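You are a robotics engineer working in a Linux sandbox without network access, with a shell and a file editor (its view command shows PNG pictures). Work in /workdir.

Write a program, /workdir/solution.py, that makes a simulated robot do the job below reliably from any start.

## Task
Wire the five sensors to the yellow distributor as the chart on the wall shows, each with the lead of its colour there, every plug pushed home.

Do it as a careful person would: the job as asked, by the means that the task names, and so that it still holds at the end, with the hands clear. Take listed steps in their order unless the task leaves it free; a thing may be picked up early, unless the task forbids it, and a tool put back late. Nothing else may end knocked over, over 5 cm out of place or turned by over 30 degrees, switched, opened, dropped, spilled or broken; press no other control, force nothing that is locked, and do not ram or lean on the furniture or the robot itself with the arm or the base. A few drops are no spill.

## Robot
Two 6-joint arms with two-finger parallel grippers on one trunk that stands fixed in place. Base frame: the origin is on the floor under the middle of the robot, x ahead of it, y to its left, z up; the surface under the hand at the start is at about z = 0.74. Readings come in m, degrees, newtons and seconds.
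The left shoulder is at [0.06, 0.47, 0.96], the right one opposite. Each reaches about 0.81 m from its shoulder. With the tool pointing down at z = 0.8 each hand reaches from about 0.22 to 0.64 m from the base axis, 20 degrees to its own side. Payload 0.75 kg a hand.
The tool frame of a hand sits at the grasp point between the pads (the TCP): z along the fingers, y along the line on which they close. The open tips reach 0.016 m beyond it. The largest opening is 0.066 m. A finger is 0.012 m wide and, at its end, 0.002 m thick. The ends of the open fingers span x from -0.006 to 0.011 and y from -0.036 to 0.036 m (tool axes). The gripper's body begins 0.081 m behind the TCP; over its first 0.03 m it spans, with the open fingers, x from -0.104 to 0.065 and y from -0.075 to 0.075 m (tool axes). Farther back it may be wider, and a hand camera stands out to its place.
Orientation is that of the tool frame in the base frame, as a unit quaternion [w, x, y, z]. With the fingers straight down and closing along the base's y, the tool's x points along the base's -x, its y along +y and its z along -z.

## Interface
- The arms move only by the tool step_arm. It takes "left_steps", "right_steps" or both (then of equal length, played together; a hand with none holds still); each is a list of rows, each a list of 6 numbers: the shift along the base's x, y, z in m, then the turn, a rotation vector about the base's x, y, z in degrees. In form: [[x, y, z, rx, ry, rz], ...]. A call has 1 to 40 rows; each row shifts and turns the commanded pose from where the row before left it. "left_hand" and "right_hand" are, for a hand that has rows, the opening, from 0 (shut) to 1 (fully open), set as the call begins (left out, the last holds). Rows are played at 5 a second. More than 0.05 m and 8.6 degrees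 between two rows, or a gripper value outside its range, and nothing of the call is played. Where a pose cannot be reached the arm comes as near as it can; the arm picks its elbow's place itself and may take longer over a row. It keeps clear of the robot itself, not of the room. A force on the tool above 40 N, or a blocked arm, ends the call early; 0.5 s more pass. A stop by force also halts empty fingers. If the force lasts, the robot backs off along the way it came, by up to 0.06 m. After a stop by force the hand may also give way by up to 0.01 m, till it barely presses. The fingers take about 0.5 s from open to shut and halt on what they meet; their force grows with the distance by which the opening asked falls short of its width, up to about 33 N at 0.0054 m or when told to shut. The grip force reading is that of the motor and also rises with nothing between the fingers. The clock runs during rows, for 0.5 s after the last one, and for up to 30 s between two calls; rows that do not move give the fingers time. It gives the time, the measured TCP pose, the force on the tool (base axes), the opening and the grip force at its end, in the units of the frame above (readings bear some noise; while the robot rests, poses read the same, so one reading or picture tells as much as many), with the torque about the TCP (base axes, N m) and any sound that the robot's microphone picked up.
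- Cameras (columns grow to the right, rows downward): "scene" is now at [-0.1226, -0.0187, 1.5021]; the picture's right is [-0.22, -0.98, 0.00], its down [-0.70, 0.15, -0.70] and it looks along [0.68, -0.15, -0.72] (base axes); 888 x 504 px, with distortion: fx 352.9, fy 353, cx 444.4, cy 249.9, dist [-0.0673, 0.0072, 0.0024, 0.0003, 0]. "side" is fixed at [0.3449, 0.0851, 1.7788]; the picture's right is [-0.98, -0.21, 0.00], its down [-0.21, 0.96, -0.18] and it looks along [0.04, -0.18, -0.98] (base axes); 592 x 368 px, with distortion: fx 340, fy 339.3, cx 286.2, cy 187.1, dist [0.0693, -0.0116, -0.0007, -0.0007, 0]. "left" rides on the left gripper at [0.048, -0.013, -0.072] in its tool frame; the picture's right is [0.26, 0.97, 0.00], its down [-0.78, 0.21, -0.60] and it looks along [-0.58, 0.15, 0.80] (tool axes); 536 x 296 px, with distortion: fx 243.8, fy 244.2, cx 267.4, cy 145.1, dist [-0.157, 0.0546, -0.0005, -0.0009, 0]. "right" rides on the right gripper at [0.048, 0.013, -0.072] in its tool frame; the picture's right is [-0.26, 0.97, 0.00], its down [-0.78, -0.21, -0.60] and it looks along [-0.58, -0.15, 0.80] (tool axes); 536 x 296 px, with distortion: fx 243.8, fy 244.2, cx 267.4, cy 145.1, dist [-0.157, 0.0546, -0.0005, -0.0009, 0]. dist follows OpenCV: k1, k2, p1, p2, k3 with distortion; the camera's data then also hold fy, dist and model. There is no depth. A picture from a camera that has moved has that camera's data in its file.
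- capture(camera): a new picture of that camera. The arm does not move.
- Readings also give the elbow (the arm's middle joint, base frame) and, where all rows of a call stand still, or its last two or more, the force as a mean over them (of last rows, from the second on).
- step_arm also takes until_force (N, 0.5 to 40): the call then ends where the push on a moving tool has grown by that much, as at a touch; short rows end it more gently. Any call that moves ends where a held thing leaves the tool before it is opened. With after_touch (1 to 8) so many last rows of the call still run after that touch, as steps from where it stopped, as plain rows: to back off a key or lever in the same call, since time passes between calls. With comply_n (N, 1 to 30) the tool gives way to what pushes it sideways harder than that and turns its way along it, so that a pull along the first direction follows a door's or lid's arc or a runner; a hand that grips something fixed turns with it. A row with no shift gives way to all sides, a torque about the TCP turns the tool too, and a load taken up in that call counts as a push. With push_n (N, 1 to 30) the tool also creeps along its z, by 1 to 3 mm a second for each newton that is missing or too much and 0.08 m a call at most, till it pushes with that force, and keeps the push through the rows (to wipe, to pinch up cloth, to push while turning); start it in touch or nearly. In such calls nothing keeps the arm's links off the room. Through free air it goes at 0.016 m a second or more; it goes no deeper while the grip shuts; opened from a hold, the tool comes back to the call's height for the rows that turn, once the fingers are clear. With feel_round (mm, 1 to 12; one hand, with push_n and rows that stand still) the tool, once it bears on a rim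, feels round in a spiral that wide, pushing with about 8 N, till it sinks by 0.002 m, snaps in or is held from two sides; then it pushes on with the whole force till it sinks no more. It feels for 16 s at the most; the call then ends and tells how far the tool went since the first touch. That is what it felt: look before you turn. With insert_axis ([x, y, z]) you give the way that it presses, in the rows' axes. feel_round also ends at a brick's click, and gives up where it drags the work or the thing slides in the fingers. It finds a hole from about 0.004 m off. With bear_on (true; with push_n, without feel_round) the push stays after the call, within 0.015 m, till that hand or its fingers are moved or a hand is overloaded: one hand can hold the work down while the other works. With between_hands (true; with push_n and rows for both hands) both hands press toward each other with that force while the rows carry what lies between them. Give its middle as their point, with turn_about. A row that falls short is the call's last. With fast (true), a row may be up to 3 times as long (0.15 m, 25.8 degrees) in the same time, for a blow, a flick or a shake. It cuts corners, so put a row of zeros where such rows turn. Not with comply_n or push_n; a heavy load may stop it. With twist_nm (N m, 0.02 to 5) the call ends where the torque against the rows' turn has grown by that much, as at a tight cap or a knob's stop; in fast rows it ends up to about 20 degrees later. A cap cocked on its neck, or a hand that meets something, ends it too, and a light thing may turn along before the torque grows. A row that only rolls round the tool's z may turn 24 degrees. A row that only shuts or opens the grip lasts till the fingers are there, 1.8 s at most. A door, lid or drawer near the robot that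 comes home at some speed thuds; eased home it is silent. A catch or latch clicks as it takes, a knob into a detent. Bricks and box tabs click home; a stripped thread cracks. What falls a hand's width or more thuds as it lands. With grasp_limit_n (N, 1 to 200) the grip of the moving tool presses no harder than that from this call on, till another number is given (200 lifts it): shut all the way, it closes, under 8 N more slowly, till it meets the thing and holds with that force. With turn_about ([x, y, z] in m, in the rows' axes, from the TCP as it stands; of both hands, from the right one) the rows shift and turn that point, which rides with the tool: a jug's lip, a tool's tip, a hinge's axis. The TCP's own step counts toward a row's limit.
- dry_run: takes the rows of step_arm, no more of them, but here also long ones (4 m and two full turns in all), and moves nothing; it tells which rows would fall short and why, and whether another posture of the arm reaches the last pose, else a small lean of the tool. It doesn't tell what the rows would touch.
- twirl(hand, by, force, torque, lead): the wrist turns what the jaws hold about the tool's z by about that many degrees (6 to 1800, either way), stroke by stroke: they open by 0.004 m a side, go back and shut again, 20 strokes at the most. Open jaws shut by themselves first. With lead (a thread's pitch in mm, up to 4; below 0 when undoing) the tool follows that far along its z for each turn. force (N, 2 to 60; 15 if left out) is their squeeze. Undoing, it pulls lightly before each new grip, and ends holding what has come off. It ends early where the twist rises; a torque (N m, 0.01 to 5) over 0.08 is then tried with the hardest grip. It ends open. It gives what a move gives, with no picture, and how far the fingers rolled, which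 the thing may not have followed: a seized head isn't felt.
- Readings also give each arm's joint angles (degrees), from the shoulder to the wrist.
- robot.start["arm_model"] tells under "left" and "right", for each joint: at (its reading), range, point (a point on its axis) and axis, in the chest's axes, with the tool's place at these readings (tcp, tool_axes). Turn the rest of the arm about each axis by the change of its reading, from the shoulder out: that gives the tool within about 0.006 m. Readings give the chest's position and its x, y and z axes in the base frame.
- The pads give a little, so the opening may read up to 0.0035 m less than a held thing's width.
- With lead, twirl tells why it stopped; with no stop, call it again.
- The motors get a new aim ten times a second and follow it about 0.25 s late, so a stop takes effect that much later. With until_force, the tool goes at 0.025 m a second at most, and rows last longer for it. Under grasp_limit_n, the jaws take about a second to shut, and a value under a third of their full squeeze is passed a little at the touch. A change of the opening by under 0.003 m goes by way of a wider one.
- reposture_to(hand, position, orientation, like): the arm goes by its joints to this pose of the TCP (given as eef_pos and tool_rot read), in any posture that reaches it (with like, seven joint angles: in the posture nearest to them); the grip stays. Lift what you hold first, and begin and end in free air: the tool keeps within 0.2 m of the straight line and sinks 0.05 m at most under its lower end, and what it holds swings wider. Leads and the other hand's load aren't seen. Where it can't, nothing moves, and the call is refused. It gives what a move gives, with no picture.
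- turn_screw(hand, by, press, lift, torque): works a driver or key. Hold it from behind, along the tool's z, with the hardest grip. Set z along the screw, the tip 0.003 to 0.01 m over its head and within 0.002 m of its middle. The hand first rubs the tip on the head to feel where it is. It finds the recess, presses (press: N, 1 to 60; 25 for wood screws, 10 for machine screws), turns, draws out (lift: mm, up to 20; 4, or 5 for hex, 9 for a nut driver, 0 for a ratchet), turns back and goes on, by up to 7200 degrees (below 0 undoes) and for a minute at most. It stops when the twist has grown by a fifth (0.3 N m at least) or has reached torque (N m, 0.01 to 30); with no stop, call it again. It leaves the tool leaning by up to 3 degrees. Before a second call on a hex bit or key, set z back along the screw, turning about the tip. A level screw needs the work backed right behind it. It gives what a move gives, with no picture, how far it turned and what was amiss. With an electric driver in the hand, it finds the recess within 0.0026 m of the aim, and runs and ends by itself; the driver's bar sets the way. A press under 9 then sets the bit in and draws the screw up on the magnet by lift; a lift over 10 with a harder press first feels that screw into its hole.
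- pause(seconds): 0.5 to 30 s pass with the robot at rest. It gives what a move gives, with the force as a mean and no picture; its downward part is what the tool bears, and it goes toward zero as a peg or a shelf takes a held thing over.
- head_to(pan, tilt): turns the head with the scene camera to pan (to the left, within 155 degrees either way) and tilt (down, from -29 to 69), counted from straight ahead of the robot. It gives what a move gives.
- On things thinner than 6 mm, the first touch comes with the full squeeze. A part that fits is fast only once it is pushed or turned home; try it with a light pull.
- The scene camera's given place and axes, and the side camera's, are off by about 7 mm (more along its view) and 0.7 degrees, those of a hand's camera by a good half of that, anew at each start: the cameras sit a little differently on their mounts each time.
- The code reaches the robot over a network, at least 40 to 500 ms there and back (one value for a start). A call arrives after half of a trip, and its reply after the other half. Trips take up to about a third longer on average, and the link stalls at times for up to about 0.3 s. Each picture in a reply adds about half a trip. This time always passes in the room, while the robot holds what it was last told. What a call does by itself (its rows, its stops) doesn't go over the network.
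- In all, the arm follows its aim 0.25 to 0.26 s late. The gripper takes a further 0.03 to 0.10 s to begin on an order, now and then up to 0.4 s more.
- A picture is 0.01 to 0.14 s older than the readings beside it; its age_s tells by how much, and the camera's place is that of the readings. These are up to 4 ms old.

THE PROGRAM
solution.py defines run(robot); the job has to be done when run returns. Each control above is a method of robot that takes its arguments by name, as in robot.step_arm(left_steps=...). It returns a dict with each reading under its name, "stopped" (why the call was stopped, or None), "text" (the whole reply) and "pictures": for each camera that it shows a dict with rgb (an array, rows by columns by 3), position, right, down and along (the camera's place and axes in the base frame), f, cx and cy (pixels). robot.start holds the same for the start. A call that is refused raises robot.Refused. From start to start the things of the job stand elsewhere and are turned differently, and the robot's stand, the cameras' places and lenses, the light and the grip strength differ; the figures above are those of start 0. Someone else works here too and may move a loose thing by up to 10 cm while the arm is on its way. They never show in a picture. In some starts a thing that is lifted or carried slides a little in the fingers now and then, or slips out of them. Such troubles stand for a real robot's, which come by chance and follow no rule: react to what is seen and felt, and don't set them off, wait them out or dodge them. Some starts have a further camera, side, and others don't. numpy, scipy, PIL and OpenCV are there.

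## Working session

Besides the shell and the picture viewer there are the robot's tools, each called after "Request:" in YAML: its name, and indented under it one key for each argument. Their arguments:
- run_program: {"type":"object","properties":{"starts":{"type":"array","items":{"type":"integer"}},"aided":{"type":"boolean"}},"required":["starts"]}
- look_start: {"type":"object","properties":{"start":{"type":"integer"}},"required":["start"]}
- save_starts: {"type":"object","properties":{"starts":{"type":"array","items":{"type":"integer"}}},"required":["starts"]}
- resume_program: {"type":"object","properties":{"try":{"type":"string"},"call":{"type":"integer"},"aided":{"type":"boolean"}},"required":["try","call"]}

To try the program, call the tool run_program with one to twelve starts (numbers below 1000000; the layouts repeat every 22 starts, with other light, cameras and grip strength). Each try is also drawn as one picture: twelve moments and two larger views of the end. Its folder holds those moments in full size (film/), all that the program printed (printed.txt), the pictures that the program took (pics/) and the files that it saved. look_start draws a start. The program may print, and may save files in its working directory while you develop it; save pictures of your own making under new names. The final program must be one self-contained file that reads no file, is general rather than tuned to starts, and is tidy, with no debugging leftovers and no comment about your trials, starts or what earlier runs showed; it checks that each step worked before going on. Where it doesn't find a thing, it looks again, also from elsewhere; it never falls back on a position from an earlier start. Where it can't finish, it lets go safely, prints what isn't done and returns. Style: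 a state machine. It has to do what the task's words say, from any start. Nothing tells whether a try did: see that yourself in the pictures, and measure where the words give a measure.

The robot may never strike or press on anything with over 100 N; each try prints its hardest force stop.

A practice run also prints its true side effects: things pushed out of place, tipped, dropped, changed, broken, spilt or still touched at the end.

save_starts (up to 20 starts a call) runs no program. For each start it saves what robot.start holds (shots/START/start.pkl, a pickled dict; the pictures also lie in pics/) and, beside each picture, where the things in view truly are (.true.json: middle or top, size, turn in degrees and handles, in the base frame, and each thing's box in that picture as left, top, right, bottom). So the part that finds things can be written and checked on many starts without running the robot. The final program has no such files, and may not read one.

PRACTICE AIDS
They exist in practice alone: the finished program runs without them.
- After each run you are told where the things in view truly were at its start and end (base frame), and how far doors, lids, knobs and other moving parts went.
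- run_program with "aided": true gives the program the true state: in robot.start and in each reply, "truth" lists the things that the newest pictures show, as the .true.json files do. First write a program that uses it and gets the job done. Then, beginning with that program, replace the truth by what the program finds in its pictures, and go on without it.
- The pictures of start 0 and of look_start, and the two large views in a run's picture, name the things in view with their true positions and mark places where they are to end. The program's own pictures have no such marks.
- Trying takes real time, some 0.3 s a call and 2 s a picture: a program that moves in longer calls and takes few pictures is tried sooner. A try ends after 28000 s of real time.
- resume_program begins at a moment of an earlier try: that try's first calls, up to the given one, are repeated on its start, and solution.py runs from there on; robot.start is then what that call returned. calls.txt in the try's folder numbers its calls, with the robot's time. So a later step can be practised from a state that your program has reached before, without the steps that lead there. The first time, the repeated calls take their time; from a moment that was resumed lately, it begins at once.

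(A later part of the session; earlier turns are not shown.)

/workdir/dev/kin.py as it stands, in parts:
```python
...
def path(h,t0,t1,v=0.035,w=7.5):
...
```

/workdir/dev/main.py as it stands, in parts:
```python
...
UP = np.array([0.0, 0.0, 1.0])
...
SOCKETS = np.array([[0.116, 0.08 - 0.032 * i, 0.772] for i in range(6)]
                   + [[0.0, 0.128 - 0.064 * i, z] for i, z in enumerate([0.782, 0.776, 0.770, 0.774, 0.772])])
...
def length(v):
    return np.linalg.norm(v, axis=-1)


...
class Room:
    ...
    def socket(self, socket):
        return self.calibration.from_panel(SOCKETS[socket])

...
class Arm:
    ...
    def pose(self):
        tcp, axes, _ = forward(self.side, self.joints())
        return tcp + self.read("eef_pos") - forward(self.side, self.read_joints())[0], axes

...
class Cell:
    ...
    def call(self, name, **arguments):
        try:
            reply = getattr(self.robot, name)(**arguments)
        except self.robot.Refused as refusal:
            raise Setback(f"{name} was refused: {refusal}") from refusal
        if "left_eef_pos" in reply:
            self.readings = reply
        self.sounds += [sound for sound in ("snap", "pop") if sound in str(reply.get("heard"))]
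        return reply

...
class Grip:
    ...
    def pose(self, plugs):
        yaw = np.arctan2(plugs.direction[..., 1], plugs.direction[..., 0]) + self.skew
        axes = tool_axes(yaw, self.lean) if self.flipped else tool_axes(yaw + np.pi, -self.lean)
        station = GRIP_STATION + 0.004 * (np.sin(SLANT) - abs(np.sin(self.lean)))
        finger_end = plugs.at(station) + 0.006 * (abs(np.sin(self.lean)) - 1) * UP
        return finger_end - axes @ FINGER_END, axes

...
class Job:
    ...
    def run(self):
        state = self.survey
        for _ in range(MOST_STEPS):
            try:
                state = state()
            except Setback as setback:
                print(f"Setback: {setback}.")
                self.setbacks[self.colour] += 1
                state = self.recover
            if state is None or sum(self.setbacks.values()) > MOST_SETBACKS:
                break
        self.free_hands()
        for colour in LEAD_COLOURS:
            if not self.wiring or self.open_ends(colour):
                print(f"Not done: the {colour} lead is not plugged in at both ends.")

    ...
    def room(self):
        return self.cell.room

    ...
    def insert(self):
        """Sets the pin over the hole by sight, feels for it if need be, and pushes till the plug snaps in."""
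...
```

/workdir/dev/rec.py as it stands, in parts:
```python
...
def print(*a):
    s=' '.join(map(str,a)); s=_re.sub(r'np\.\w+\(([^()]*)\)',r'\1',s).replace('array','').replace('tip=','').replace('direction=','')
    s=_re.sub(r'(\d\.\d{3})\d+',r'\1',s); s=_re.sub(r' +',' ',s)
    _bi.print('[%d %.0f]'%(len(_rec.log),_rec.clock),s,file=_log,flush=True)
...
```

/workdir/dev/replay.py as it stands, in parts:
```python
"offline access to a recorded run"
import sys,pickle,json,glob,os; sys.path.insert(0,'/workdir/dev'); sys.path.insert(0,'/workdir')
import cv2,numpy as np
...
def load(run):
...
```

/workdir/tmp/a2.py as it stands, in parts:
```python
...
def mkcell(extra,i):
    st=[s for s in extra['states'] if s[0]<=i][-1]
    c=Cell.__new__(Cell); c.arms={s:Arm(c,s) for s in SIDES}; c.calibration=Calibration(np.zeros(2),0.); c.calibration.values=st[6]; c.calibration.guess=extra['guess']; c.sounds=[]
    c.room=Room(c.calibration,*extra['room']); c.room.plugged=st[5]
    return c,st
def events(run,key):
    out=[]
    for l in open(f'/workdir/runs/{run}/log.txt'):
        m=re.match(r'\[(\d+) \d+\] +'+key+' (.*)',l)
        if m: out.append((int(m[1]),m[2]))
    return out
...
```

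```bash
cd /workdir && export OMP_NUM_THREADS=1; cat > tmp/c1.py <<'E'
import sys; sys.path.insert(0,'/workdir/tmp')
from a2 import *
def series(run,s,col):
    log,extra=pickle.load(open(f'/workdir/runs/{run}/log.pkl','rb')); c,_=mkcell(extra,1e9); out=[]; t=0
    for i,(n,k,r) in enumerate(log,1):
        t=r.get('clock',t)
        for x in r.get('truth') or []:
            d=np.array(x['centre'])-c.room.socket(s)
            if x['name']==col+' plug' and length(d-0.013*UP)<0.016:
                v=(round(d[2]*1e3),x.get('tilt'))
                if not out or out[-1][2:]!=v: out.append((i,round(t))+v)
    return ' '.join('%d:%d/%s'%(o[0],o[2],o[3]) for o in out)
for a in (('016_start2',1,'grey'),('016_start2',9,'grey'),('016_start5',8,'orange'),('016_start5',4,'orange'),('016_start9',5,'black'),('016_start13',10,'black'),('016_start14',6,'yellow'),('016_start16',6,'yellow'),('016_start8',6,'yellow'),('016_start8',7,'blue')): print(a,series(*a))
log,extra=pickle.load(open(f'/workdir/runs/016_start2/log.pkl','rb'))
print([ (i,n) for i,(n,k,r) in enumerate(log[100:125],101) if r.get('truth')]); print(log[121][2]['truth'][:3])
E
python tmp/c1.py; awk -F'[][ ]' '$2>=236 && $2<=247' runs/016_start5/log.txt | cut -c1-150;  awk -F'[][ ]' '$2>=562 && $2<=577' runs/016_start9/log.txt | cut -c1-150; awk -F'[][ ]' '$2>=455 && $2<=470' runs/016_start13/log.txt | cut -c1-150
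```

```text
('016_start2', 1, 'grey') 114:28/0 115:26/1 116:27/0 117:22/1 118:15/2 119:13/2 121:14/5 122:14/8 123:15/3 165:16/4 172:16/3 182:16/2 518:16/3 519:16/4 521:16/5 525:16/4 531:16/5 533:16/7 534:16/4
('016_start2', 9, 'grey') 77:25/1 79:19/2 80:13/1 107:14/4 117:14/3 122:14/4 172:17/9 174:18/8 181:18/9 182:17/11 183:18/3 231:18/2 233:18/4 234:18/3 350:18/2 351:19/5 451:18/9 453:19/8 454:18/9 455:18/11 456:18/12 457:19/6 458:19/8 490:19/7 525:19/6
('016_start5', 8, 'orange') 236:28/1 237:25/1 238:25/0 239:24/0 240:15/2 241:17/4 242:17/1 243:18/3 259:19/2 260:19/3 267:19/1 270:19/2 305:19/3 306:19/4 557:19/2 610:21/0 611:14/1 612:14/0 613:14/2 614:15/3
('016_start5', 4, 'orange') 310:27/1 311:26/1 312:27/1 314:23/1 315:16/4 316:15/10 317:15/6 318:15/4 367:16/4 512:16/3 557:16/2
('016_start9', 5, 'black') 567:26/1 568:27/1 569:23/1 570:15/1 571:14/3 572:15/3 573:17/1 633:17/0 643:17/1 685:17/2 719:17/3 762:17/4
('016_start13', 10, 'black') 457:28/1 463:19/3 464:14/4 465:15/4 478:16/4 488:16/3
('016_start14', 6, 'yellow') 93:26/0 94:28/0 95:21/0 96:14/2 124:14/1 133:14/3 134:15/12 135:15/15 137:16/11 138:17/4 182:17/3 470:17/2
('016_start16', 6, 'yellow') 134:26/0 137:26/1 138:24/2 139:16/5 140:16/7 141:16/4 155:16/3 176:16/2 586:16/4 608:16/3 694:16/2
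('016_start8', 6, 'yellow') 137:27/4 138:24/4 139:27/4 140:26/4 141:20/6 142:13/7 143:12/2 162:12/1 163:12/2 174:12/1 402:13/9 403:13/5 404:14/3 419:14/4 430:14/5 431:14/8 432:14/4 434:14/3
('016_start8', 7, 'blue') 396:27/1 397:25/0 398:21/1 399:13/4 400:13/6 401:13/4 402:14/5 404:14/4 416:14/1 419:14/0 420:14/1 431:14/3 435:14/2 564:25/0 568:20/2 569:12/3
[(101, 'step_arm'), (102, 'step_arm'), (103, 'capture'), (104, 'step_arm'), (105, 'step_arm'), (106, 'capture'), (107, 'step_arm'), (108, 'capture'), (109, 'step_arm'), (110, 'step_arm'), (111, 'step_arm'), (112, 'capture'), (113, 'step_arm'), (114, 'step_arm'), (115, 'step_arm'), (116, 'step_arm'), (117, 'step_arm'), (118, 'step_arm'), (119, 'step_arm'), (120, 'step_arm'), (121, 'step_arm'), (122, 'step_arm'), (123, 'step_arm'), (124, 'head_to'), (125, 'capture')]
[{'name': 'yellow lead', 'centre': [0.31, -0.335, 0.745], 'corners': [[0.244, -0.32, 0.746], [0.344, -0.386, 0.745], [0.364, -0.352, 0.749], [0.251, -0.274, 0.746]], 'top_z': 0.749}, {'name': 'yellow plug', 'centre': [0.229, -0.271, 0.746], 'size': [0.012, 0.012, 0.048], 'yaw': -99.0, 'tilt': 90, 'foot_top_z': [0.74, 0.752]}, {'name': 'yellow plug', 'centre': [0.222, -0.316, 0.746], 'size': [0.012, 0.012, 0.048], 'yaw': -99.0, 'tilt': 90, 'foot_top_z': [0.74, 0.752]}]
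[238 470]  depth [-0.499 -0.028 2.219] [-1.7, 3.2, 2.2]
[239 471]  depth [-0.924 -0.236 0.604] [0.2, -3.5, 1.3]
[240 486]  > the left went: [0.000, -0.000, -0.008] | heard: snap | stopped in row 3 (left): it sank and bears again, or is held from two sides
[240 486]  depth [-0.626 -0.631 -8.093] [-1.6, 4.2, 1.5]
[241 504]  > the left went: [0.001, 0.001, 0.000]
[241 504]  depth [ 1.051 1.1 -7.428] [0.7, -12.4, 8.4]
[241 504] == release orange 8 
[244 508]  truth [([0.369, -0.089, 0.787], -126.0, 3), ([0.307, -0.035, 0.751], -101.0, 67)]
[244 508]  LOOSE [(8, 17, 3)]
[244 508] == find orange 4 
[247 513] seen [0.267 0.014] [(([ 0.313, -0.035]), 0.72), (([ 0.329, -0.042]), 0.44), (([ 0.336, -0.049]), 0.25), (([ 0.347, -0.057]), 0.19)]
[247 513] == plan orange 4 
[247 513] == take orange 4 
[247 513] take right [ 5.157 27.502] False Plug(([ 0.293, -0.022, 0.743]), ([-0.832, 0.542, -0.119]), score=0.844) reseat
[562 1299] width 0.011
[562 1299] == carry black 5 
[562 1299] carry 75.0 1.0 [-12.91 -16.366 12.735 102.177 -12.45 -17.093]
[563 1305] == insert black 5 
[564 1305] hover [18.473 0.672 28.983] [0.626 0.01 0.78 ] 1.500 75.0
[566 1308] low look [ 0.126 -0.006 -0.499] [4 5 8] [ 0.514 0.544 -0.426] 1.770
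[568 1313]  depth [-0.074 -0.005 3.594] [-1.2, 0.3, 4.1]
[569 1314]  depth [-0.369 -0.259 -0.971] [2.6, 1.0, 1.1]
[570 1321]  > the right went: [-0.000, -0.000, -0.005] | heard: snap | stopped in row 3 (right): it sank and bears again, or is held from two sides
[570 1321]  depth [-0.476 -0.453 -8.825] [2.5, -0.1, 2.3]
[571 1339]  > the right went: [-0.001, 0.000, -0.000]
[571 1339]  depth [-1.876 -0.146 -9.428] [5.0, -8.2, 11.5]
[571 1339] == release black 5 
[574 1344]  truth [([0.419, -0.218, 0.785], -105.0, 1), ([0.535, -0.17, 0.788], -37.0, 1)]
[574 1344]  LOOSE [(5, 16, 1)]
[574 1344] == choose black 5 wall 1698 cpu 68
[577 1349] options [('yellow', 6, 2.62), ('yellow', 2, 0.09)]
[577 1349] == find yellow 6 
[456 1068] low look [ 0.508 -0.705 -0.246] [3 4 5] [-0.096 -0.171 -0.263] 1.861
[459 1073] low look [ 0.31 -0.867 -0.532] [3 4 5] [0.854 0.314 0.027] 1.759
[462 1079]  depth [ 0.753 -0.333 4.54 ] [-4.4, -1.3, 3.9]
[463 1081]  depth [ 0.195 -0.875 -4.445] [-1.0, -0.5, -1.0]
[463 1081]  depth [ 0.195 -0.875 -4.445] [-1.0, -0.5, -1.0]
[464 1093]  > the right went: [0.000, -0.000, -0.004] | heard: snap | stopped in row 3 (right): it sank and bears again, or is held from two sides
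[464 1093]  depth [ 0.527 -1.27 -9.93 ] [-2.2, -1.9, 2.7]
[464 1093] == release black 10 
[467 1098]  truth [([0.382, -0.277, 0.751], 20.0, 67), ([0.319, -0.219, 0.787], 19.0, 4)]
[467 1098]  LOOSE [(10, 15, 4)]
[467 1098] == find black 5 
[470 1103] seen [ 0.432 -0.346] [(([ 0.381, -0.273]), 0.73), (([ 0.371, -0.263]), 0.25)]
[470 1103] == plan black 5 
[470 1103] == take black 5 
[470 1103] take right [5.157 0. ] False Plug(([ 0.394, -0.291, 0.743]), ([ 0.605, -0.783, -0.143]), score=0.899) reseat
```

```bash
cd /workdir && export OMP_NUM_THREADS=1; cat > dev/rises.py <<'E'
"rises.py NNN: attributes each rise of a seated plug to the call"
import sys; sys.path.insert(0,'/workdir/tmp')
from a2 import *
import glob, collections
W={'yellow':(6,2),'blue':(7,0),'orange':(8,4),'grey':(9,1),'black':(10,5)}
def kind(n,k):
    if n!='step_arm': return n
    rows=np.array(k.get('left_steps') or k.get('right_steps'))
    if 'feel_round' in k: return 'feel%d'%k['push_n']
    if 'push_n' in k: return 'push'
    if 'until_force' in k: return 'touch'
    if not rows.any(): return 'grip%s'%round(k.get('left_hand',k.get('right_hand',-1)),1)
    if not rows[:,3:].any(): return 'up' if not rows[:,:2].any() else 'shift'
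    return 'settle' if not rows[-1].any() else 'travel'
if __name__=='__main__':
  tot=collections.defaultdict(list); snaps=[]; nosn=[]
  for run in sorted(glob.glob(f'/workdir/runs/{sys.argv[1]}_*'),key=lambda r:int(r.split('start')[-1])):
    run=run.split('/')[-1]; log,extra=pickle.load(open(f'/workdir/runs/{run}/log.pkl','rb')); states=extra['states']; c,_=mkcell(extra,1e9); last={}
    for i,(n,k,r) in enumerate(log,1):
        st=[q for q in states if q[0]<i][-1]
        for col,ss in W.items():
            ps=[x for x in r.get('truth') or [] if x['name']==col+' plug']
            for s in ss:
                near=[x for x in ps if length(np.array(x['centre'])-c.room.socket(s)-0.015*UP)<0.016]
                if not near and len(ps)<2: continue
                h=round((near[0]['centre'][2]-SOCKETS[s,2])*1e3) if near else 99
                h0,i0=last.get(s,(99,0)); last[s]=(h,i)
                if st[3]==s and st[1]=='insert' and n=='step_arm' and h0>15:
                    (snaps if 'snap' in str(r.get('heard')) else nosn).append(h)
                if h0<=19 and h>h0 and h>13 and not(st[1]=='unplug' and st[4]==s) :
                    who='own' if st[3]==s and st[1] in('insert','release','press') else 'mate' if st[2]==col else 'other'
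                    tot[who,st[1],kind(n,k) if i-i0==1 else '?'].append('%s/%d:p%d%s'%(run.split('start')[1],i,s,'OUT' if h>21 else '+%d'%(h-h0)))
  for k,v in sorted(tot.items()): print(*k,len(v),' '.join(v)[:330])
  print('snap',sorted(collections.Counter(snaps).items()),'none',sorted(collections.Counter(nosn).items())[:6])
E
python dev/rises.py 016
```

```text
mate carry travel 7 2/107:p9+1 4/471:p1OUT 9/784:p6OUT 11/678:p9OUT 16/436:p4OUT 16/666:p4+1 16/667:p4OUT
mate choose travel 10 2/123:p1+1 4/110:p9+2 4/110:p1+1 4/111:p9OUT 4/111:p1+1 8/294:p10+1 8/294:p5+1 10/215:p9+1 10/215:p1+1 14/134:p6+1
mate insert feel8 1 2/530:p7+1
mate inspect travel 1 8/436:p7OUT
mate recover shift 1 14/137:p6+1
mate recover travel 2 14/138:p6+1 14/138:p2+1
mate reseat travel 4 5/259:p8+1 13/290:p8OUT 13/478:p10+1 16/684:p4OUT
other carry travel 11 2/172:p9+3 4/471:p8OUT 4/471:p4OUT 5/367:p4+1 10/358:p10OUT 10/358:p5OUT 11/677:p7+1 11/677:p0OUT 11/678:p8OUT 11/678:p4OUT 11/679:p7+2
other find travel 6 5/245:p7+1 6/387:p6OUT 6/387:p2+1 6/388:p2+1 8/404:p6+1 11/693:p7+1
other insert feel8 2 9/727:p4+1 14/470:p7+1
other insert settle 7 2/174:p9+1 2/453:p9+1 2/479:p6+1 9/686:p1+1 9/737:p1+1 9/752:p1+1 10/363:p5OUT
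other insert up 1 9/729:p4+1
other press grip0.0 1 10/446:p2+1
other press push 1 13/524:p2+1
other press settle 1 16/480:p0+1
other press up 1 5/637:p2+1
other release grip0.4 2 2/457:p9+1 15/625:p5+1
other release shift 9 2/183:p9+1 2/351:p9+1 2/490:p6+1 6/385:p6+3 6/385:p2+1 8/402:p6+1 11/511:p5+1 14/473:p7+1 14/473:p8+1
other release up 5 6/386:p6+1 11/692:p7+1 14/474:p7+2 14/474:p8+1 15/627:p9+1
other reseat settle 1 16/535:p9+1
other reseat travel 5 2/165:p1+1 5/270:p9+1 11/491:p9OUT 11/491:p1+1 15/340:p9+1
other take grip0.0 1 11/941:p6+1
other unplug up 1 4/470:p4+1
own insert feel18 1 5/241:p8+2
own insert settle 5 9/185:p8OUT 9/646:p2+1 9/647:p2OUT 9/731:p2OUT 11/627:p9OUT
own insert up 13 9/183:p8+1 9/635:p2OUT 9/644:p2+1 9/729:p2+1 9/746:p2OUT 11/117:p5OUT 11/132:p5OUT 11/422:p8OUT 11/435:p8OUT 11/625:p9+2 11/636:p9+1 16/301:p0OUT 16/682:p4+10
own press grip0.0 4 5/610:p8+2 15/692:p1+1 15/715:p1+1 16/481:p1+1
own press grip0.4 3 6/472:p1+1 10/448:p1+1 15/717:p1+1
own press up 1 5/614:p8+1
own release grip0.4 6 4/439:p1+1 9/572:p5+1 13/76:p6+1 13/403:p0+1 13/465:p10+1 16/707:p4+1
own release shift 11 2/121:p1+1 5/243:p8+1 5/557:p2+1 8/402:p7+1 8/434:p0+1 9/573:p5+2 10/213:p1+1 11/220:p2+1 11/691:p1+1 13/171:p1+1 16/357:p4+1
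own release up 1 6/386:p0+1
snap [(13, 60), (14, 51), (15, 9)] none [(15, 16), (16, 18), (17, 8), (18, 7), (19, 25), (20, 35)]
```

```bash
cd /workdir && export OMP_NUM_THREADS=1
cat > dev/slips.py <<'E'
import sys; sys.path.insert(0,'/workdir/dev')
from rises import *
for run in sorted(glob.glob(f'/workdir/runs/{sys.argv[1]}_*'),key=lambda r:int(r.split('start')[-1])):
    run=run.split('/')[-1]; log,extra=pickle.load(open(f'/workdir/runs/{run}/log.pkl','rb')); states=extra['states']; c,_=mkcell(extra,1e9)
    for i,t in events(run,'Setback:'):
        if 'slipped' not in t: continue
        n,k,r=log[i-1]; st=[q for q in states if q[0]<i][-1]; side='left' if 'left' in t else 'right'
        c.readings=r; p=c.arms[side].pose()[0]; rows=len(k[side+'_steps'])
        j=max(q for q in range(i-1) if side+'_eef_pos' in log[q][2]); c.readings=log[j][2]; p0=c.arms[side].pose()[0]
        d='' if st[4] is None else 'span %.0f>%.0f'%(length(p0-c.room.socket(st[4])-0.037*UP)*1e3,length(p-c.room.socket(st[4])-0.037*UP)*1e3)
        print(run[4:],i,st[1],st[2],st[3],st[4],kind(n,k),'z %.2f>%.2f'%(p0[2],p[2]),d,'|',re.sub(r'\s+',' ',str(r['stopped']))[:60],r.get('heard') or '')
E
python dev/slips.py 016; grep -h "heard" runs/016_start5/log.txt | awk -F'[][ ]' '$2>=600' | cut -c1-100; grep -h "pressed" runs/016_*/log.txt | wc -l; grep -h -B1 "pressed" runs/016_*/log.txt | grep -c snap
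```

```text
start2 284 reseat blue 7 None grip0.0 z 0.77>0.77  | None 
start2 372 reseat orange 8 4 grip0.0 z 0.76>0.77 span 167>165 | None 
start4 281 reseat grey 9 1 grip0.0 z 0.77>0.77 span 154>153 | None 
start4 307 reseat orange 4 8 grip0.0 z 0.75>0.75 span 179>179 | None 
start5 207 reseat yellow 6 None grip0.0 z 0.76>0.76  | None 
start5 279 reseat orange 4 8 grip0.0 z 0.77>0.77 span 154>154 | None 
start6 232 carry yellow 2 6 travel z 0.76>0.88 span 149>146 | stopped in row 8 (right hand): the held thing left the tool; thud
start6 444 reseat blue 7 0 grip0.0 z 0.76>0.76 span 151>151 | None 
start6 527 reseat blue 7 0 grip0.0 z 0.76>0.76 span 160>160 | None 
start8 237 reseat black 10 None grip0.0 z 0.76>0.76  | None 
start9 136 carry yellow 6 None travel z 0.75>0.93  | stopped in row 11 (right hand): the held thing left the tool thud
start9 349 reseat blue 7 0 grip0.0 z 0.76>0.77 span 130>128 | None 
start9 390 reseat blue 7 0 grip0.0 z 0.76>0.76 span 156>154 | None 
start9 784 carry yellow 6 None travel z 0.81>1.13  | None pop
start11 343 carry blue 0 7 travel z 0.77>0.80 span 163>159 | stopped in row 5 (left hand): the held thing left the tool;  
start11 462 reseat orange 4 8 travel z 0.76>0.82 span 127>132 | stopped in row 10 (right hand): the held thing left the tool 
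start11 636 insert grey 9 1 up z 0.80>0.80 span 166>163 | stopped in row 6 (left hand): the held thing left the tool;  
start14 69 reseat grey 9 None grip0.0 z 0.76>0.77  | None 
start14 437 reseat grey 1 9 grip0.0 z 0.75>0.75 span 176>176 | None 
start16 544 reseat orange 4 None grip0.0 z 0.76>0.76  | None 
start16 632 reseat orange 8 4 grip0.0 z 0.76>0.77 span 178>177 | None 
15
0
```

```bash
cd /workdir; wc -l src/*.py dev/*.py
```

```text
   225 src/1_geometry.py
   225 src/2_survey.py
   189 src/3_plugs.py
   359 src/4_motion.py
   282 src/5_skills.py
   146 src/6_plan.py
   330 src/7_job.py
    83 dev/ba.py
    19 dev/devrun.py
    31 dev/exp1.py
    29 dev/exp2.py
    48 dev/fitm.py
    27 dev/geo.py
    44 dev/kin.py
    58 dev/lib.py
    27 dev/loose.py
  1756 dev/main.py
    18 dev/obs.py
    33 dev/rec.py
    31 dev/replay.py
    34 dev/rises.py
     9 dev/show.py
    11 dev/slips.py
    29 dev/t_plan.py
    30 dev/t_scene.py
  4073 total
```

```bash
cd /workdir; cat src/1_geometry.py src/2_survey.py
```

```text
"""Wires the five sensors to the distributor as the chart on the wall shows.

The robot surveys the table, reads the chart and calibrates both arms on the
sockets.  A state machine then takes one plug after the other: find it, lay it
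where it can be gripped at a slant, grip it, carry it over, push it home and
check that it holds.  Lengths are in metres and angles in radians.
"""
from collections import Counter
from contextlib import suppress
from copy import deepcopy
from dataclasses import dataclass, field, replace
from itertools import permutations, product

import cv2
import numpy as np
from scipy.spatial.transform import Rotation

SIDES = ("left", "right")
UP = np.array([0.0, 0.0, 1.0])
TABLE_Z = 0.74

# The arm: yaw, shoulder, elbow, roll, pitch and twist joints.
SHOULDER = {"left": np.array([0.06, 0.47, 0.96]), "right": np.array([0.06, -0.47, 0.96])}
UPPER_ARM = np.array([0.0596, 0.0, 0.3])
FOREARM = 0.3
HAND = 0.1998
JOINT_MIN = np.radians([-150, -95, 32, -150, 16, -168])
JOINT_MAX = np.radians([150, 65, 165, 150, 118, 168])
FULL_OPENING = 0.066

# The panel, from the socket of its middle sensor: six ports, then five sensors, each from left to right.
PORTS = range(6)
SENSORS = range(6, 11)
SOCKETS = np.array([[0.116, 0.08 - 0.032 * i, 0.772] for i in range(6)]
                   + [[0.0, 0.128 - 0.064 * i, z] for i, z in enumerate([0.782, 0.776, 0.770, 0.774, 0.772])])


class Setback(Exception):
    """A step did not work; the state machine recovers and tries again."""


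def unit(v):
    return v / np.linalg.norm(v, axis=-1, keepdims=True)


def length(v):
    return np.linalg.norm(v, axis=-1)


def heading(angle):
    return np.stack([np.cos(angle), np.sin(angle), np.zeros_like(angle)], -1)


def grid(*axes):
    """All combinations of the values, as rows."""
    return np.stack(np.meshgrid(*axes, indexing="ij"), -1).reshape(-1, len(axes))


def plane_rotation(angle, i, j):
    m = np.zeros(np.shape(angle) + (3, 3))
    m[..., 3 - i - j, 3 - i - j] = 1
    m[..., i, i] = m[..., j, j] = np.cos(angle)
    m[..., j, i] = np.sin(angle)
    m[..., i, j] = -m[..., j, i]
    return m


def rot_y(angle):
    return plane_rotation(angle, 2, 0)


def rot_z(angle):
    return plane_rotation(angle, 0, 1)


def turned(axes, v):
    return (axes @ np.asarray(v)[..., None])[..., 0]


def transposed(axes):
    return np.swapaxes(axes, -1, -2)


def tool_axes(azimuth, tilt):
    """Fingers leaning from straight down toward the azimuth; a positive tilt puts the hand's camera low."""
    return rot_z(azimuth) @ rot_y(-np.asarray(tilt)) @ np.diag([-1.0, 1.0, -1.0])


def forward(side, joints):
    """The TCP, the tool's axes and the elbow at these joint angles."""
    yaw, shoulder, elbow, roll, pitch, twist = np.moveaxis(joints, -1, 0)
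    upper = rot_z(yaw) @ rot_y(shoulder)
    fore = upper @ rot_y(elbow)
    axes = fore @ rot_z(roll) @ rot_y(pitch) @ rot_z(twist)
    elbow_at = SHOULDER[side] + upper @ UPPER_ARM
    return elbow_at + FOREARM * fore[..., 2] + HAND * axes[..., 2], axes, elbow_at


def arm_joints(offset, link):
    """Yaw, shoulder and elbow that put the end of a link, fixed to the forearm, at this offset from the shoulder."""
    with np.errstate(invalid="ignore"):
        radius = np.sqrt(offset[..., 0] ** 2 + offset[..., 1] ** 2 - link[..., 1] ** 2)
        upper, lower = length(UPPER_ARM), np.hypot(link[..., 0], link[..., 2])
        bend = np.arccos((radius ** 2 + offset[..., 2] ** 2 - upper ** 2 - lower ** 2) / (2 * upper * lower))
    crank = np.arctan2(UPPER_ARM[0], UPPER_ARM[2])
    yaw = np.arctan2(offset[..., 1], offset[..., 0]) - np.arctan2(link[..., 1], radius)
    rise = np.arctan2(radius, offset[..., 2]) - np.arctan2(lower * np.sin(bend), upper + lower * np.cos(bend))
    return np.stack([yaw, rise - crank, bend + crank - np.arctan2(link[..., 0], link[..., 2])], -1)


def inverse(side, tcp, axes):
    """Joint angles for a pose of the tool; NaN where it is out of reach."""
    arm = arm_joints(tcp - HAND * axes[..., 2] - SHOULDER[side], FOREARM * UP)
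    m = transposed(rot_z(arm[..., 0]) @ rot_y(arm[..., 1] + arm[..., 2])) @ axes
    wrist = [np.arctan2(m[..., 1, 2], m[..., 0, 2]), np.arccos(np.clip(m[..., 2, 2], -1, 1)),
             np.arctan2(m[..., 2, 1], -m[..., 2, 0])]
    return np.concatenate([arm, np.stack(wrist, -1)], -1)


def joint_room(joints):
    """How far the nearest joint is from the end of its useful range; negative when out of reach."""
    return np.nan_to_num(np.minimum(joints - JOINT_MIN, JOINT_MAX - joints).min(-1), nan=-1.0)


def sweep(side, start, goal, count=60):
    """Joint angles on a way where the wrist turns evenly and the TCP, if it can, keeps to a straight line."""
    share = np.linspace(0, 1, count)[:, None]
    way = start + share * (goal - start)
    first, last = forward(side, start)[0], forward(side, goal)[0]
    link = FOREARM * UP + HAND * (rot_z(way[:, 3]) @ rot_y(way[:, 4]))[..., 2]
    arm = arm_joints(first + share * (last - first) - SHOULDER[side], link)
    if np.isfinite(arm).all() and arm[:, 2].min() > min(start[2], goal[2], JOINT_MIN[2]) - 0.1:
        way[:, :3] = arm
    return way


def rows_between(tcp, axes):
    turns = Rotation.from_matrix(axes[1:] @ transposed(axes[:-1])).as_rotvec(degrees=True)
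    return np.hstack([np.diff(tcp, axis=0), turns])


def rows_along(side, way, stride):
    """Rows for step_arm that follow a way of joint angles with a soft start and end."""
    fine = rows_between(*forward(side, way)[:2])
    effort = np.max([length(fine[:, :3]) / stride, length(fine[:, 3:]) / (215 * stride),
                     np.abs(np.diff(way, axis=0)).max(-1) / (5 * stride)], axis=0)
    done = np.concatenate([[0], np.cumsum(effort + 1e-9)])
    count = 1
    while (strides := np.minimum(1, 0.35 * np.minimum(np.arange(1, count + 1), np.arange(count, 0, -1)))).sum() < done[-1]:
        count += 1
    marks = done[-1] * np.concatenate([[0], np.cumsum(strides)]) / strides.sum()
    return rows_between(*forward(side, np.stack([np.interp(marks, done, q) for q in way.T], -1))[:2])


def hand_spheres(side, opening):
    """Spheres (x, y, z, radius in tool axes) that cover the hand, without its fingertips."""
    half = opening / 2
    mirrored = [(0, half + 0.005, -0.004, 0.008), (0, half + 0.010, -0.020, 0.013), (0, half + 0.018, -0.042, 0.019),
                (0, half + 0.042, -0.052, 0.019), (0, half + 0.02, -0.068, 0.02)]
    mirrored += [(x, y, -0.096, 0.017) for x in (-0.016, 0.016) for y in (0.012, 0.036, 0.060)]
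    mirrored += [(-0.088, 0.01, -0.108, 0.017), (-0.085, 0.01, -0.125, 0.017)]
    camera_y = -0.013 if side == "left" else 0.013
    single = [(0.048, camera_y, -0.074, 0.019), (0.042, camera_y, -0.098, 0.019), (-0.055, 0, -0.115, 0.022),
              (0, 0, -0.135, 0.04), (0, 0, -0.17, 0.038), (0, 0, -HAND, 0.04)]
    return np.array(mirrored + [(x, -y, z, r) for x, y, z, r in mirrored] + single)


def arm_spheres(side, joints, opening):
    """Centres and radii of spheres that cover the hand and the forearm."""
    tcp, axes, elbow = forward(side, joints)
    hand = hand_spheres(side, opening)
    wrist = (tcp - HAND * axes[..., 2])[..., None, :]
    forearm = wrist + np.linspace(0.2, 1, 5)[:, None] * (elbow[..., None, :] - wrist)
    centres = np.concatenate([tcp[..., None, :] + hand[:, :3] @ transposed(axes), forearm], -2)
    return centres, np.concatenate([hand[:, 3], np.full(5, 0.04)])


class View:
    """A picture together with the place and the lens of its camera."""

    def __init__(self, picture):
        self.image = np.asarray(picture["rgb"], np.float32)
        self.position = np.array(picture["position"], float)
        axes = np.array([picture["right"], picture["down"], picture["along"]], float).T
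        self.axes = Rotation.from_matrix(axes).as_matrix()
        self.focal = np.array([picture["f"], picture.get("fy", picture["f"])])
        self.centre = np.array([picture["cx"], picture["cy"]])
        self.distortion = np.array(picture.get("dist", np.zeros(5)), float)
        self.visible = np.zeros(self.image.shape[:2], np.float32)
        self.visible[1:-1, 1:-1] = 1

    def pixels(self, points):
        local = (points - self.position) @ self.axes
        depth = np.maximum(local[..., 2], 0.5 * np.hypot(local[..., 0], local[..., 1]) + 1e-9)
        x, y = local[..., 0] / depth, local[..., 1] / depth
        k1, k2, p1, p2, _ = self.distortion
        r2 = x * x + y * y
        gain = 1 + r2 * (k1 + k2 * r2) + 2 * p1 * y + 2 * p2 * x
        return np.stack([x * gain + p2 * r2, y * gain + p1 * r2], -1) * self.focal + self.centre

    def sample(self, points, layer=None):
        """The picture's colours, or the values of another layer of its size, where these points are seen."""
        layer = self.image if layer is None else layer
        pixels = self.pixels(points).astype(np.float32)
        flat = pixels.reshape(-1, 2)
        padded = np.concatenate([flat, np.zeros((-len(flat) % 1024, 2), np.float32)]).reshape(-1, 1024, 2)
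        values = cv2.remap(layer, padded, None, cv2.INTER_LINEAR).reshape((-1,) + layer.shape[2:])
        return values[:len(flat)].reshape(pixels.shape[:-1] + layer.shape[2:])

    def sees(self, points):
        return self.sample(points, self.visible) > 0.99

    def hide(self, corners):
        """Leaves the convex body with these corners out of what counts as visible."""
        cv2.fillConvexPoly(self.visible, cv2.convexHull(self.pixels(corners).astype(np.int32)), 0)

    def rays(self, points):
        """Directions to the points, in the camera's axes."""
        return unit((points - self.position) @ self.axes)


def level_grid(low, high, z, step):
    """Points of a level rectangle, as an array of x by y by 3."""
    xs, ys = np.arange(low[0], high[0], step), np.arange(low[1], high[1], step)
    return grid(xs, ys, [z]).reshape(len(xs), len(ys), 3)


# ---------------------------------------------------------------- the room and the chart

# The leads' colours, relative to white paper.
LEAD_COLOURS = {"yellow": (0.95, 0.84, 0.25), "blue": (0.15, 0.42, 0.90), "orange": (1.0, 0.55, 0.20),
                "grey": (0.58, 0.60, 0.64), "black": (0.14, 0.14, 0.15)}


def yellow_bars(colours, points, step, least_width):
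    """Middle and long direction of every solid yellow bar in a rectified picture."""
    red, green, blue = np.moveaxis(colours, -1, 0)
    mask = (np.minimum(red, green) > 1.7 * blue + 15) & (green > 0.66 * red) & (green < 1.12 * red)
    disc = cv2.getStructuringElement(cv2.MORPH_ELLIPSE, (int(least_width / step) | 1,) * 2)
    outlines = cv2.findContours(mask.astype(np.uint8), cv2.RETR_EXTERNAL, cv2.CHAIN_APPROX_NONE)[0]
    filled = cv2.drawContours(np.zeros(mask.shape, np.uint8), outlines, -1, 1, -1)
    solid = cv2.morphologyEx(cv2.morphologyEx(filled, cv2.MORPH_CLOSE, disc), cv2.MORPH_OPEN, disc)
    count, labels = cv2.connectedComponents(solid)
    bars = []
    for label in range(1, count):
        bar = points[labels == label]
        spread, directions = np.linalg.eigh(np.cov(bar.T))
        along = directions[:, 2] * np.sign(directions[1, 2])
        bars.append((bar.mean(0), along * np.sqrt(12 * spread[2])))
    return bars


def find_distributor(view):
    """Middle and long side of the distributor's top, or None."""
    points = level_grid((0.22, -0.6), (0.72, 0.6), SOCKETS[0, 2] - 0.006, 0.002)
    bars = [bar for bar in yellow_bars(view.sample(points), points, 0.002, 0.022) if 0.16 < length(bar[1]) < 0.25]
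    return min(bars, key=lambda bar: bar[0][0], default=None)


def find_table(view, panel_at):
    """Lower and upper corner of the green table top."""
    points = level_grid((0.15, panel_at[1] - 0.8), (panel_at[0] + 0.4, panel_at[1] + 0.8), TABLE_Z, 0.004)
    red, green, blue = np.moveaxis(view.sample(points), -1, 0)
    mask = ((green > 1.1 * red + 2) & (green > 1.05 * blue + 2)).astype(np.uint8)
    mask = cv2.morphologyEx(mask, cv2.MORPH_OPEN, np.ones((3, 3)))
    across, along = mask.sum(1), mask.sum(0)
    xs, ys = points[across > 0.4 * across.max(), 0, 0], points[0, along > 0.3 * along.max(), 1]
    return np.array([xs.min(), ys.min()]), np.array([xs.max(), ys.max()])


def read_chart(view, wall_x, middle_y):
    """The wiring as {colour: (sensor, port)}, from the colours of the lines where they meet each symbol."""
    ys, zs = np.arange(middle_y - 0.35, middle_y + 0.35, 0.002), np.arange(0.85, 1.3, 0.002)
    points = grid([wall_x], ys, zs).reshape(len(ys), len(zs), 3)
    bars = [bar for bar in yellow_bars(view.sample(points), points, 0.002, 0.026) if 0.25 < length(bar[1]) < 0.35]
    if len(bars) != 1:
        return None
    middle, along = bars[0]
    left, down = along, np.cross(along, [1.0, 0.0, 0.0])

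    def patch(across, below):
        spots = grid(across, below)
        colours = view.sample(middle + spots[:, :1] * left + spots[:, 1:] * down)
        return colours.reshape(len(across), len(below), 3).mean(1)

    paper = np.median(patch(np.linspace(-0.6, 0.6, 60), [0.11]), axis=0)

    def stub(across, below):
        profile = patch(across + np.linspace(-0.035, 0.035, 21), below) / paper
        return profile[length(profile - 1).argmax()]

    stubs = [stub(0.42 - 0.168 * i, np.linspace(0.10, 0.125, 4)) for i in range(6)]
    stubs += [stub(0.53 - 0.265 * i, np.linspace(0.375, 0.395, 4)) for i in range(5)]
    inks = 1 - np.array(list(LEAD_COLOURS.values()))
    marks = 1 - np.array(stubs)
    strength = np.clip(marks @ inks.T / length(inks) ** 2, 0.75, 1.1)
    misfit = length(marks[:, None] - strength[..., None] * inks) ** 2
    gain = length(marks)[:, None] ** 2 - misfit
    colours = range(len(inks))
    ports = max(permutations(PORTS, len(inks)), key=lambda order: gain[order, colours].sum())
    sensors = max(permutations(SENSORS), key=lambda order: gain[order, colours].sum())
    if max(misfit[ports, colours].max(), misfit[sensors, colours].max()) > 0.12:
        return None
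    return dict(zip(LEAD_COLOURS, zip(sensors, ports)))


# ---------------------------------------------------------------- sockets and calibration

RING_PATTERN = np.linspace(0.0006, 0.0074, 8)[:, None, None] * heading(np.arange(14) * np.pi / 7)


def ring_score(view, centres):
    """How much the picture round each level point looks like rings about a dark hole, from 0 to 1."""
    colours = view.sample(centres[..., None, None, :] + RING_PATTERN)
    rings = colours.mean(-2)
    weights = length(RING_PATTERN[:, 0]) / length(RING_PATTERN[:, 0]).sum()
    between = ((rings - (weights @ rings)[..., None, :]) ** 2).sum(-1) @ weights
    within = ((colours - rings[..., None, :]) ** 2).sum(-1).mean(-1) @ weights
    brightness = rings.max(-1)
    return between / (between + within + 30) * (brightness[..., :2].mean(-1) < brightness[..., 3:7].mean(-1) - 3)


def centre_rings(view, centres, steps=(0.0008, 0.0004, 0.0002, 0.0001)):
    """Moves each point to the middle of the ring under it; gives the points and their scores."""
    index = np.arange(len(centres))
    for step in steps:
        trials = centres[:, None] + step * grid([-1, 0, 1], [-1, 0, 1], [0])
        scores = ring_score(view, trials)
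        best = scores.argmax(1)
        centres, score = trials[index, best], scores[index, best]
    return centres, score * view.sees(centres[:, None] + RING_PATTERN[-1]).all(1)


def find_rings(view, sockets):
    """Rays to everything near the panel that looks like a socket."""
    points = level_grid(sockets.min(0) - 0.07, sockets.max(0) + 0.06, sockets[:, 2].mean(), 0.001)
    brightness = np.log(view.sample(points).max(-1) + 20)
    hole = (cv2.GaussianBlur(brightness, (0, 0), 3.5) - cv2.GaussianBlur(brightness, (0, 0), 1.3)) * view.sees(points)
    peaks = (hole == cv2.dilate(hole, np.ones((7, 7)))) & (hole > 0.02)
    if not peaks.any():
        return np.zeros((0, 3))
    centres, scores = centre_rings(view, points[peaks][np.argsort(-hole[peaks])[:200]])
    best = np.argsort(-scores)[:20]
    return view.rays(centres[best[scores[best] > 0.4]])


def match_rings(seen, expected, distances):
    """Pairs (ring, socket) under the small shift, turn and scaling of the picture that explains most rings."""
    ahead = unit(expected.mean(0))
    right = unit(np.cross([0.0, 1.0, 0.0], ahead))

    def flat(rays):
        return (rays @ right + 1j * (rays @ np.cross(ahead, right))) / (rays @ ahead)

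    rings, sockets = flat(seen), flat(expected)
    ring, socket = np.nonzero(np.abs(rings[:, None] - sockets) < 0.3)
    a, b = np.nonzero((ring[:, None] < ring) & (np.abs(sockets[socket][:, None] - sockets[socket]) > 0.2))
    scale = (rings[ring[a]] - rings[ring[b]]) / (sockets[socket[a]] - sockets[socket[b]])
    shift = rings[ring[a]] - scale * sockets[socket[a]]
    likely = (np.abs(scale - 1) < 0.25) & (np.abs(shift) < 0.24)
    if not likely.any():
        return []
    scale, shift = scale[likely], shift[likely]
    gaps = np.abs((scale[:, None] * sockets + shift[:, None])[..., None] - rings) * distances[:, None]
    best = (np.maximum(1 - (gaps.min(-1) / 0.008) ** 2, 0).sum(1) - 3 * np.abs(shift)).argmax()
    return [(gaps[best, k].argmin(), k) for k in range(len(sockets)) if gaps[best, k].min() < 0.007]


@dataclass
class Sighting:
    """The rings seen in one picture of a hand's camera, with the readings at that moment."""
    side: str
    joints: np.ndarray
    mount: tuple
    rays: np.ndarray
    pairs: list = field(default_factory=list)


class Calibration:
    """The panel's place, and for each arm the errors of its joint readings and of its camera's mount."""

    ARM_SPREAD = np.array([0.02, 0.01, 0.01, 0.05, 0.05, 0.05] + [0.006] * 3 + [0.003, 0.003, 0.005] + [0.003] * 6)
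    SPREAD = np.concatenate([[0.03, 0.03, 0.001, 0.04], ARM_SPREAD, ARM_SPREAD])

    def __init__(self, panel_at, panel_yaw):
        self.guess = np.concatenate([panel_at[:2], [0.0, panel_yaw], np.zeros(2 * len(self.ARM_SPREAD))])
        self.values = self.guess.copy()
        self.sightings = []

    @staticmethod
    def arm_errors(side, values):
        """Joint offsets, the camera's turn, the camera's shift and joint slopes."""
        return np.split(values[4:].reshape(2, -1)[SIDES.index(side)], [6, 9, 12])

    def joint_errors(self, side, joints, values=None):
        offsets, _, _, slopes = self.arm_errors(side, self.values if values is None else values)
        return offsets + slopes * (joints - (JOINT_MIN + JOINT_MAX) / 2)

    def from_panel(self, points, values=None):
        values = self.values if values is None else values
        return values[:3] + points @ rot_z(values[3]).T

    def to_panel(self, points):
        return (points - self.values[:3]) @ rot_z(self.values[3])

    def camera(self, side, joints, mount, values=None):
        """True place and axes of a hand's camera, from the joint readings and its stated mount."""
        _, turn_error, shift_error, _ = self.arm_errors(side, self.values if values is None else values)
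        tcp, axes, _ = forward(side, joints + self.joint_errors(side, joints, values))
        place, turn = mount
        return tcp + axes @ (place + turn @ shift_error), axes @ turn @ Rotation.from_rotvec(turn_error).as_matrix()

    def expected(self, sighting, values=None):
        place, axes = self.camera(sighting.side, sighting.joints, sighting.mount, values)
        local = (self.from_panel(SOCKETS, values) - place) @ axes
        return unit(local), length(local)

    def misses(self, sightings, values):
        """By how much each ray passes its socket, in metres."""
        misses = []
        for sighting in sightings:
            rings, sockets = np.transpose(sighting.pairs)
            rays, distances = self.expected(sighting, values)
            misses.append((sighting.rays[rings] - rays[sockets]) * distances[sockets, None])
        return np.concatenate(misses)

    def solve(self, tolerances):
        sightings = [sighting for sighting in self.sightings if sighting.pairs]
        for tolerance in tolerances if sightings else ():
            miss = self.misses(sightings, self.values)
            slopes = np.stack([self.misses(sightings, self.values + 1e-4 * step) - miss
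                               for step in np.diag(self.SPREAD)], -1).reshape(miss.size, -1) / 1e-4
            weights = np.repeat(1 / (1 + (length(miss) / tolerance) ** 2) ** 2, 3) / 0.0005 ** 2
            normal = slopes.T @ (weights[:, None] * slopes) + np.eye(len(self.values))
            pull = slopes.T @ (weights * miss.ravel()) + (self.values - self.guess) / self.SPREAD
            self.values = self.values - self.SPREAD * np.linalg.solve(normal, pull)

    def add(self, sighting):
        """Takes one more picture into account, and matches all pictures anew under the better estimate."""
        self.sightings.append(sighting)
        for each in self.sightings:
            pairs = match_rings(each.rays, *self.expected(each)) if len(each.rays) >= 5 else []
            sensors = sum(socket in SENSORS for _, socket in pairs)
            each.pairs = pairs if len(pairs) >= 5 and 0 < sensors < len(pairs) else []
        self.solve([0.05, 0.02, 0.006, 0.003, 0.0015, 0.0015])

    def agreeing(self, side):
        """How many pictures of this arm agree with the estimate."""
        return sum(np.median(length(self.misses([sighting], self.values))) < 0.001
                   for sighting in self.sightings if sighting.side == side and sighting.pairs)
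```

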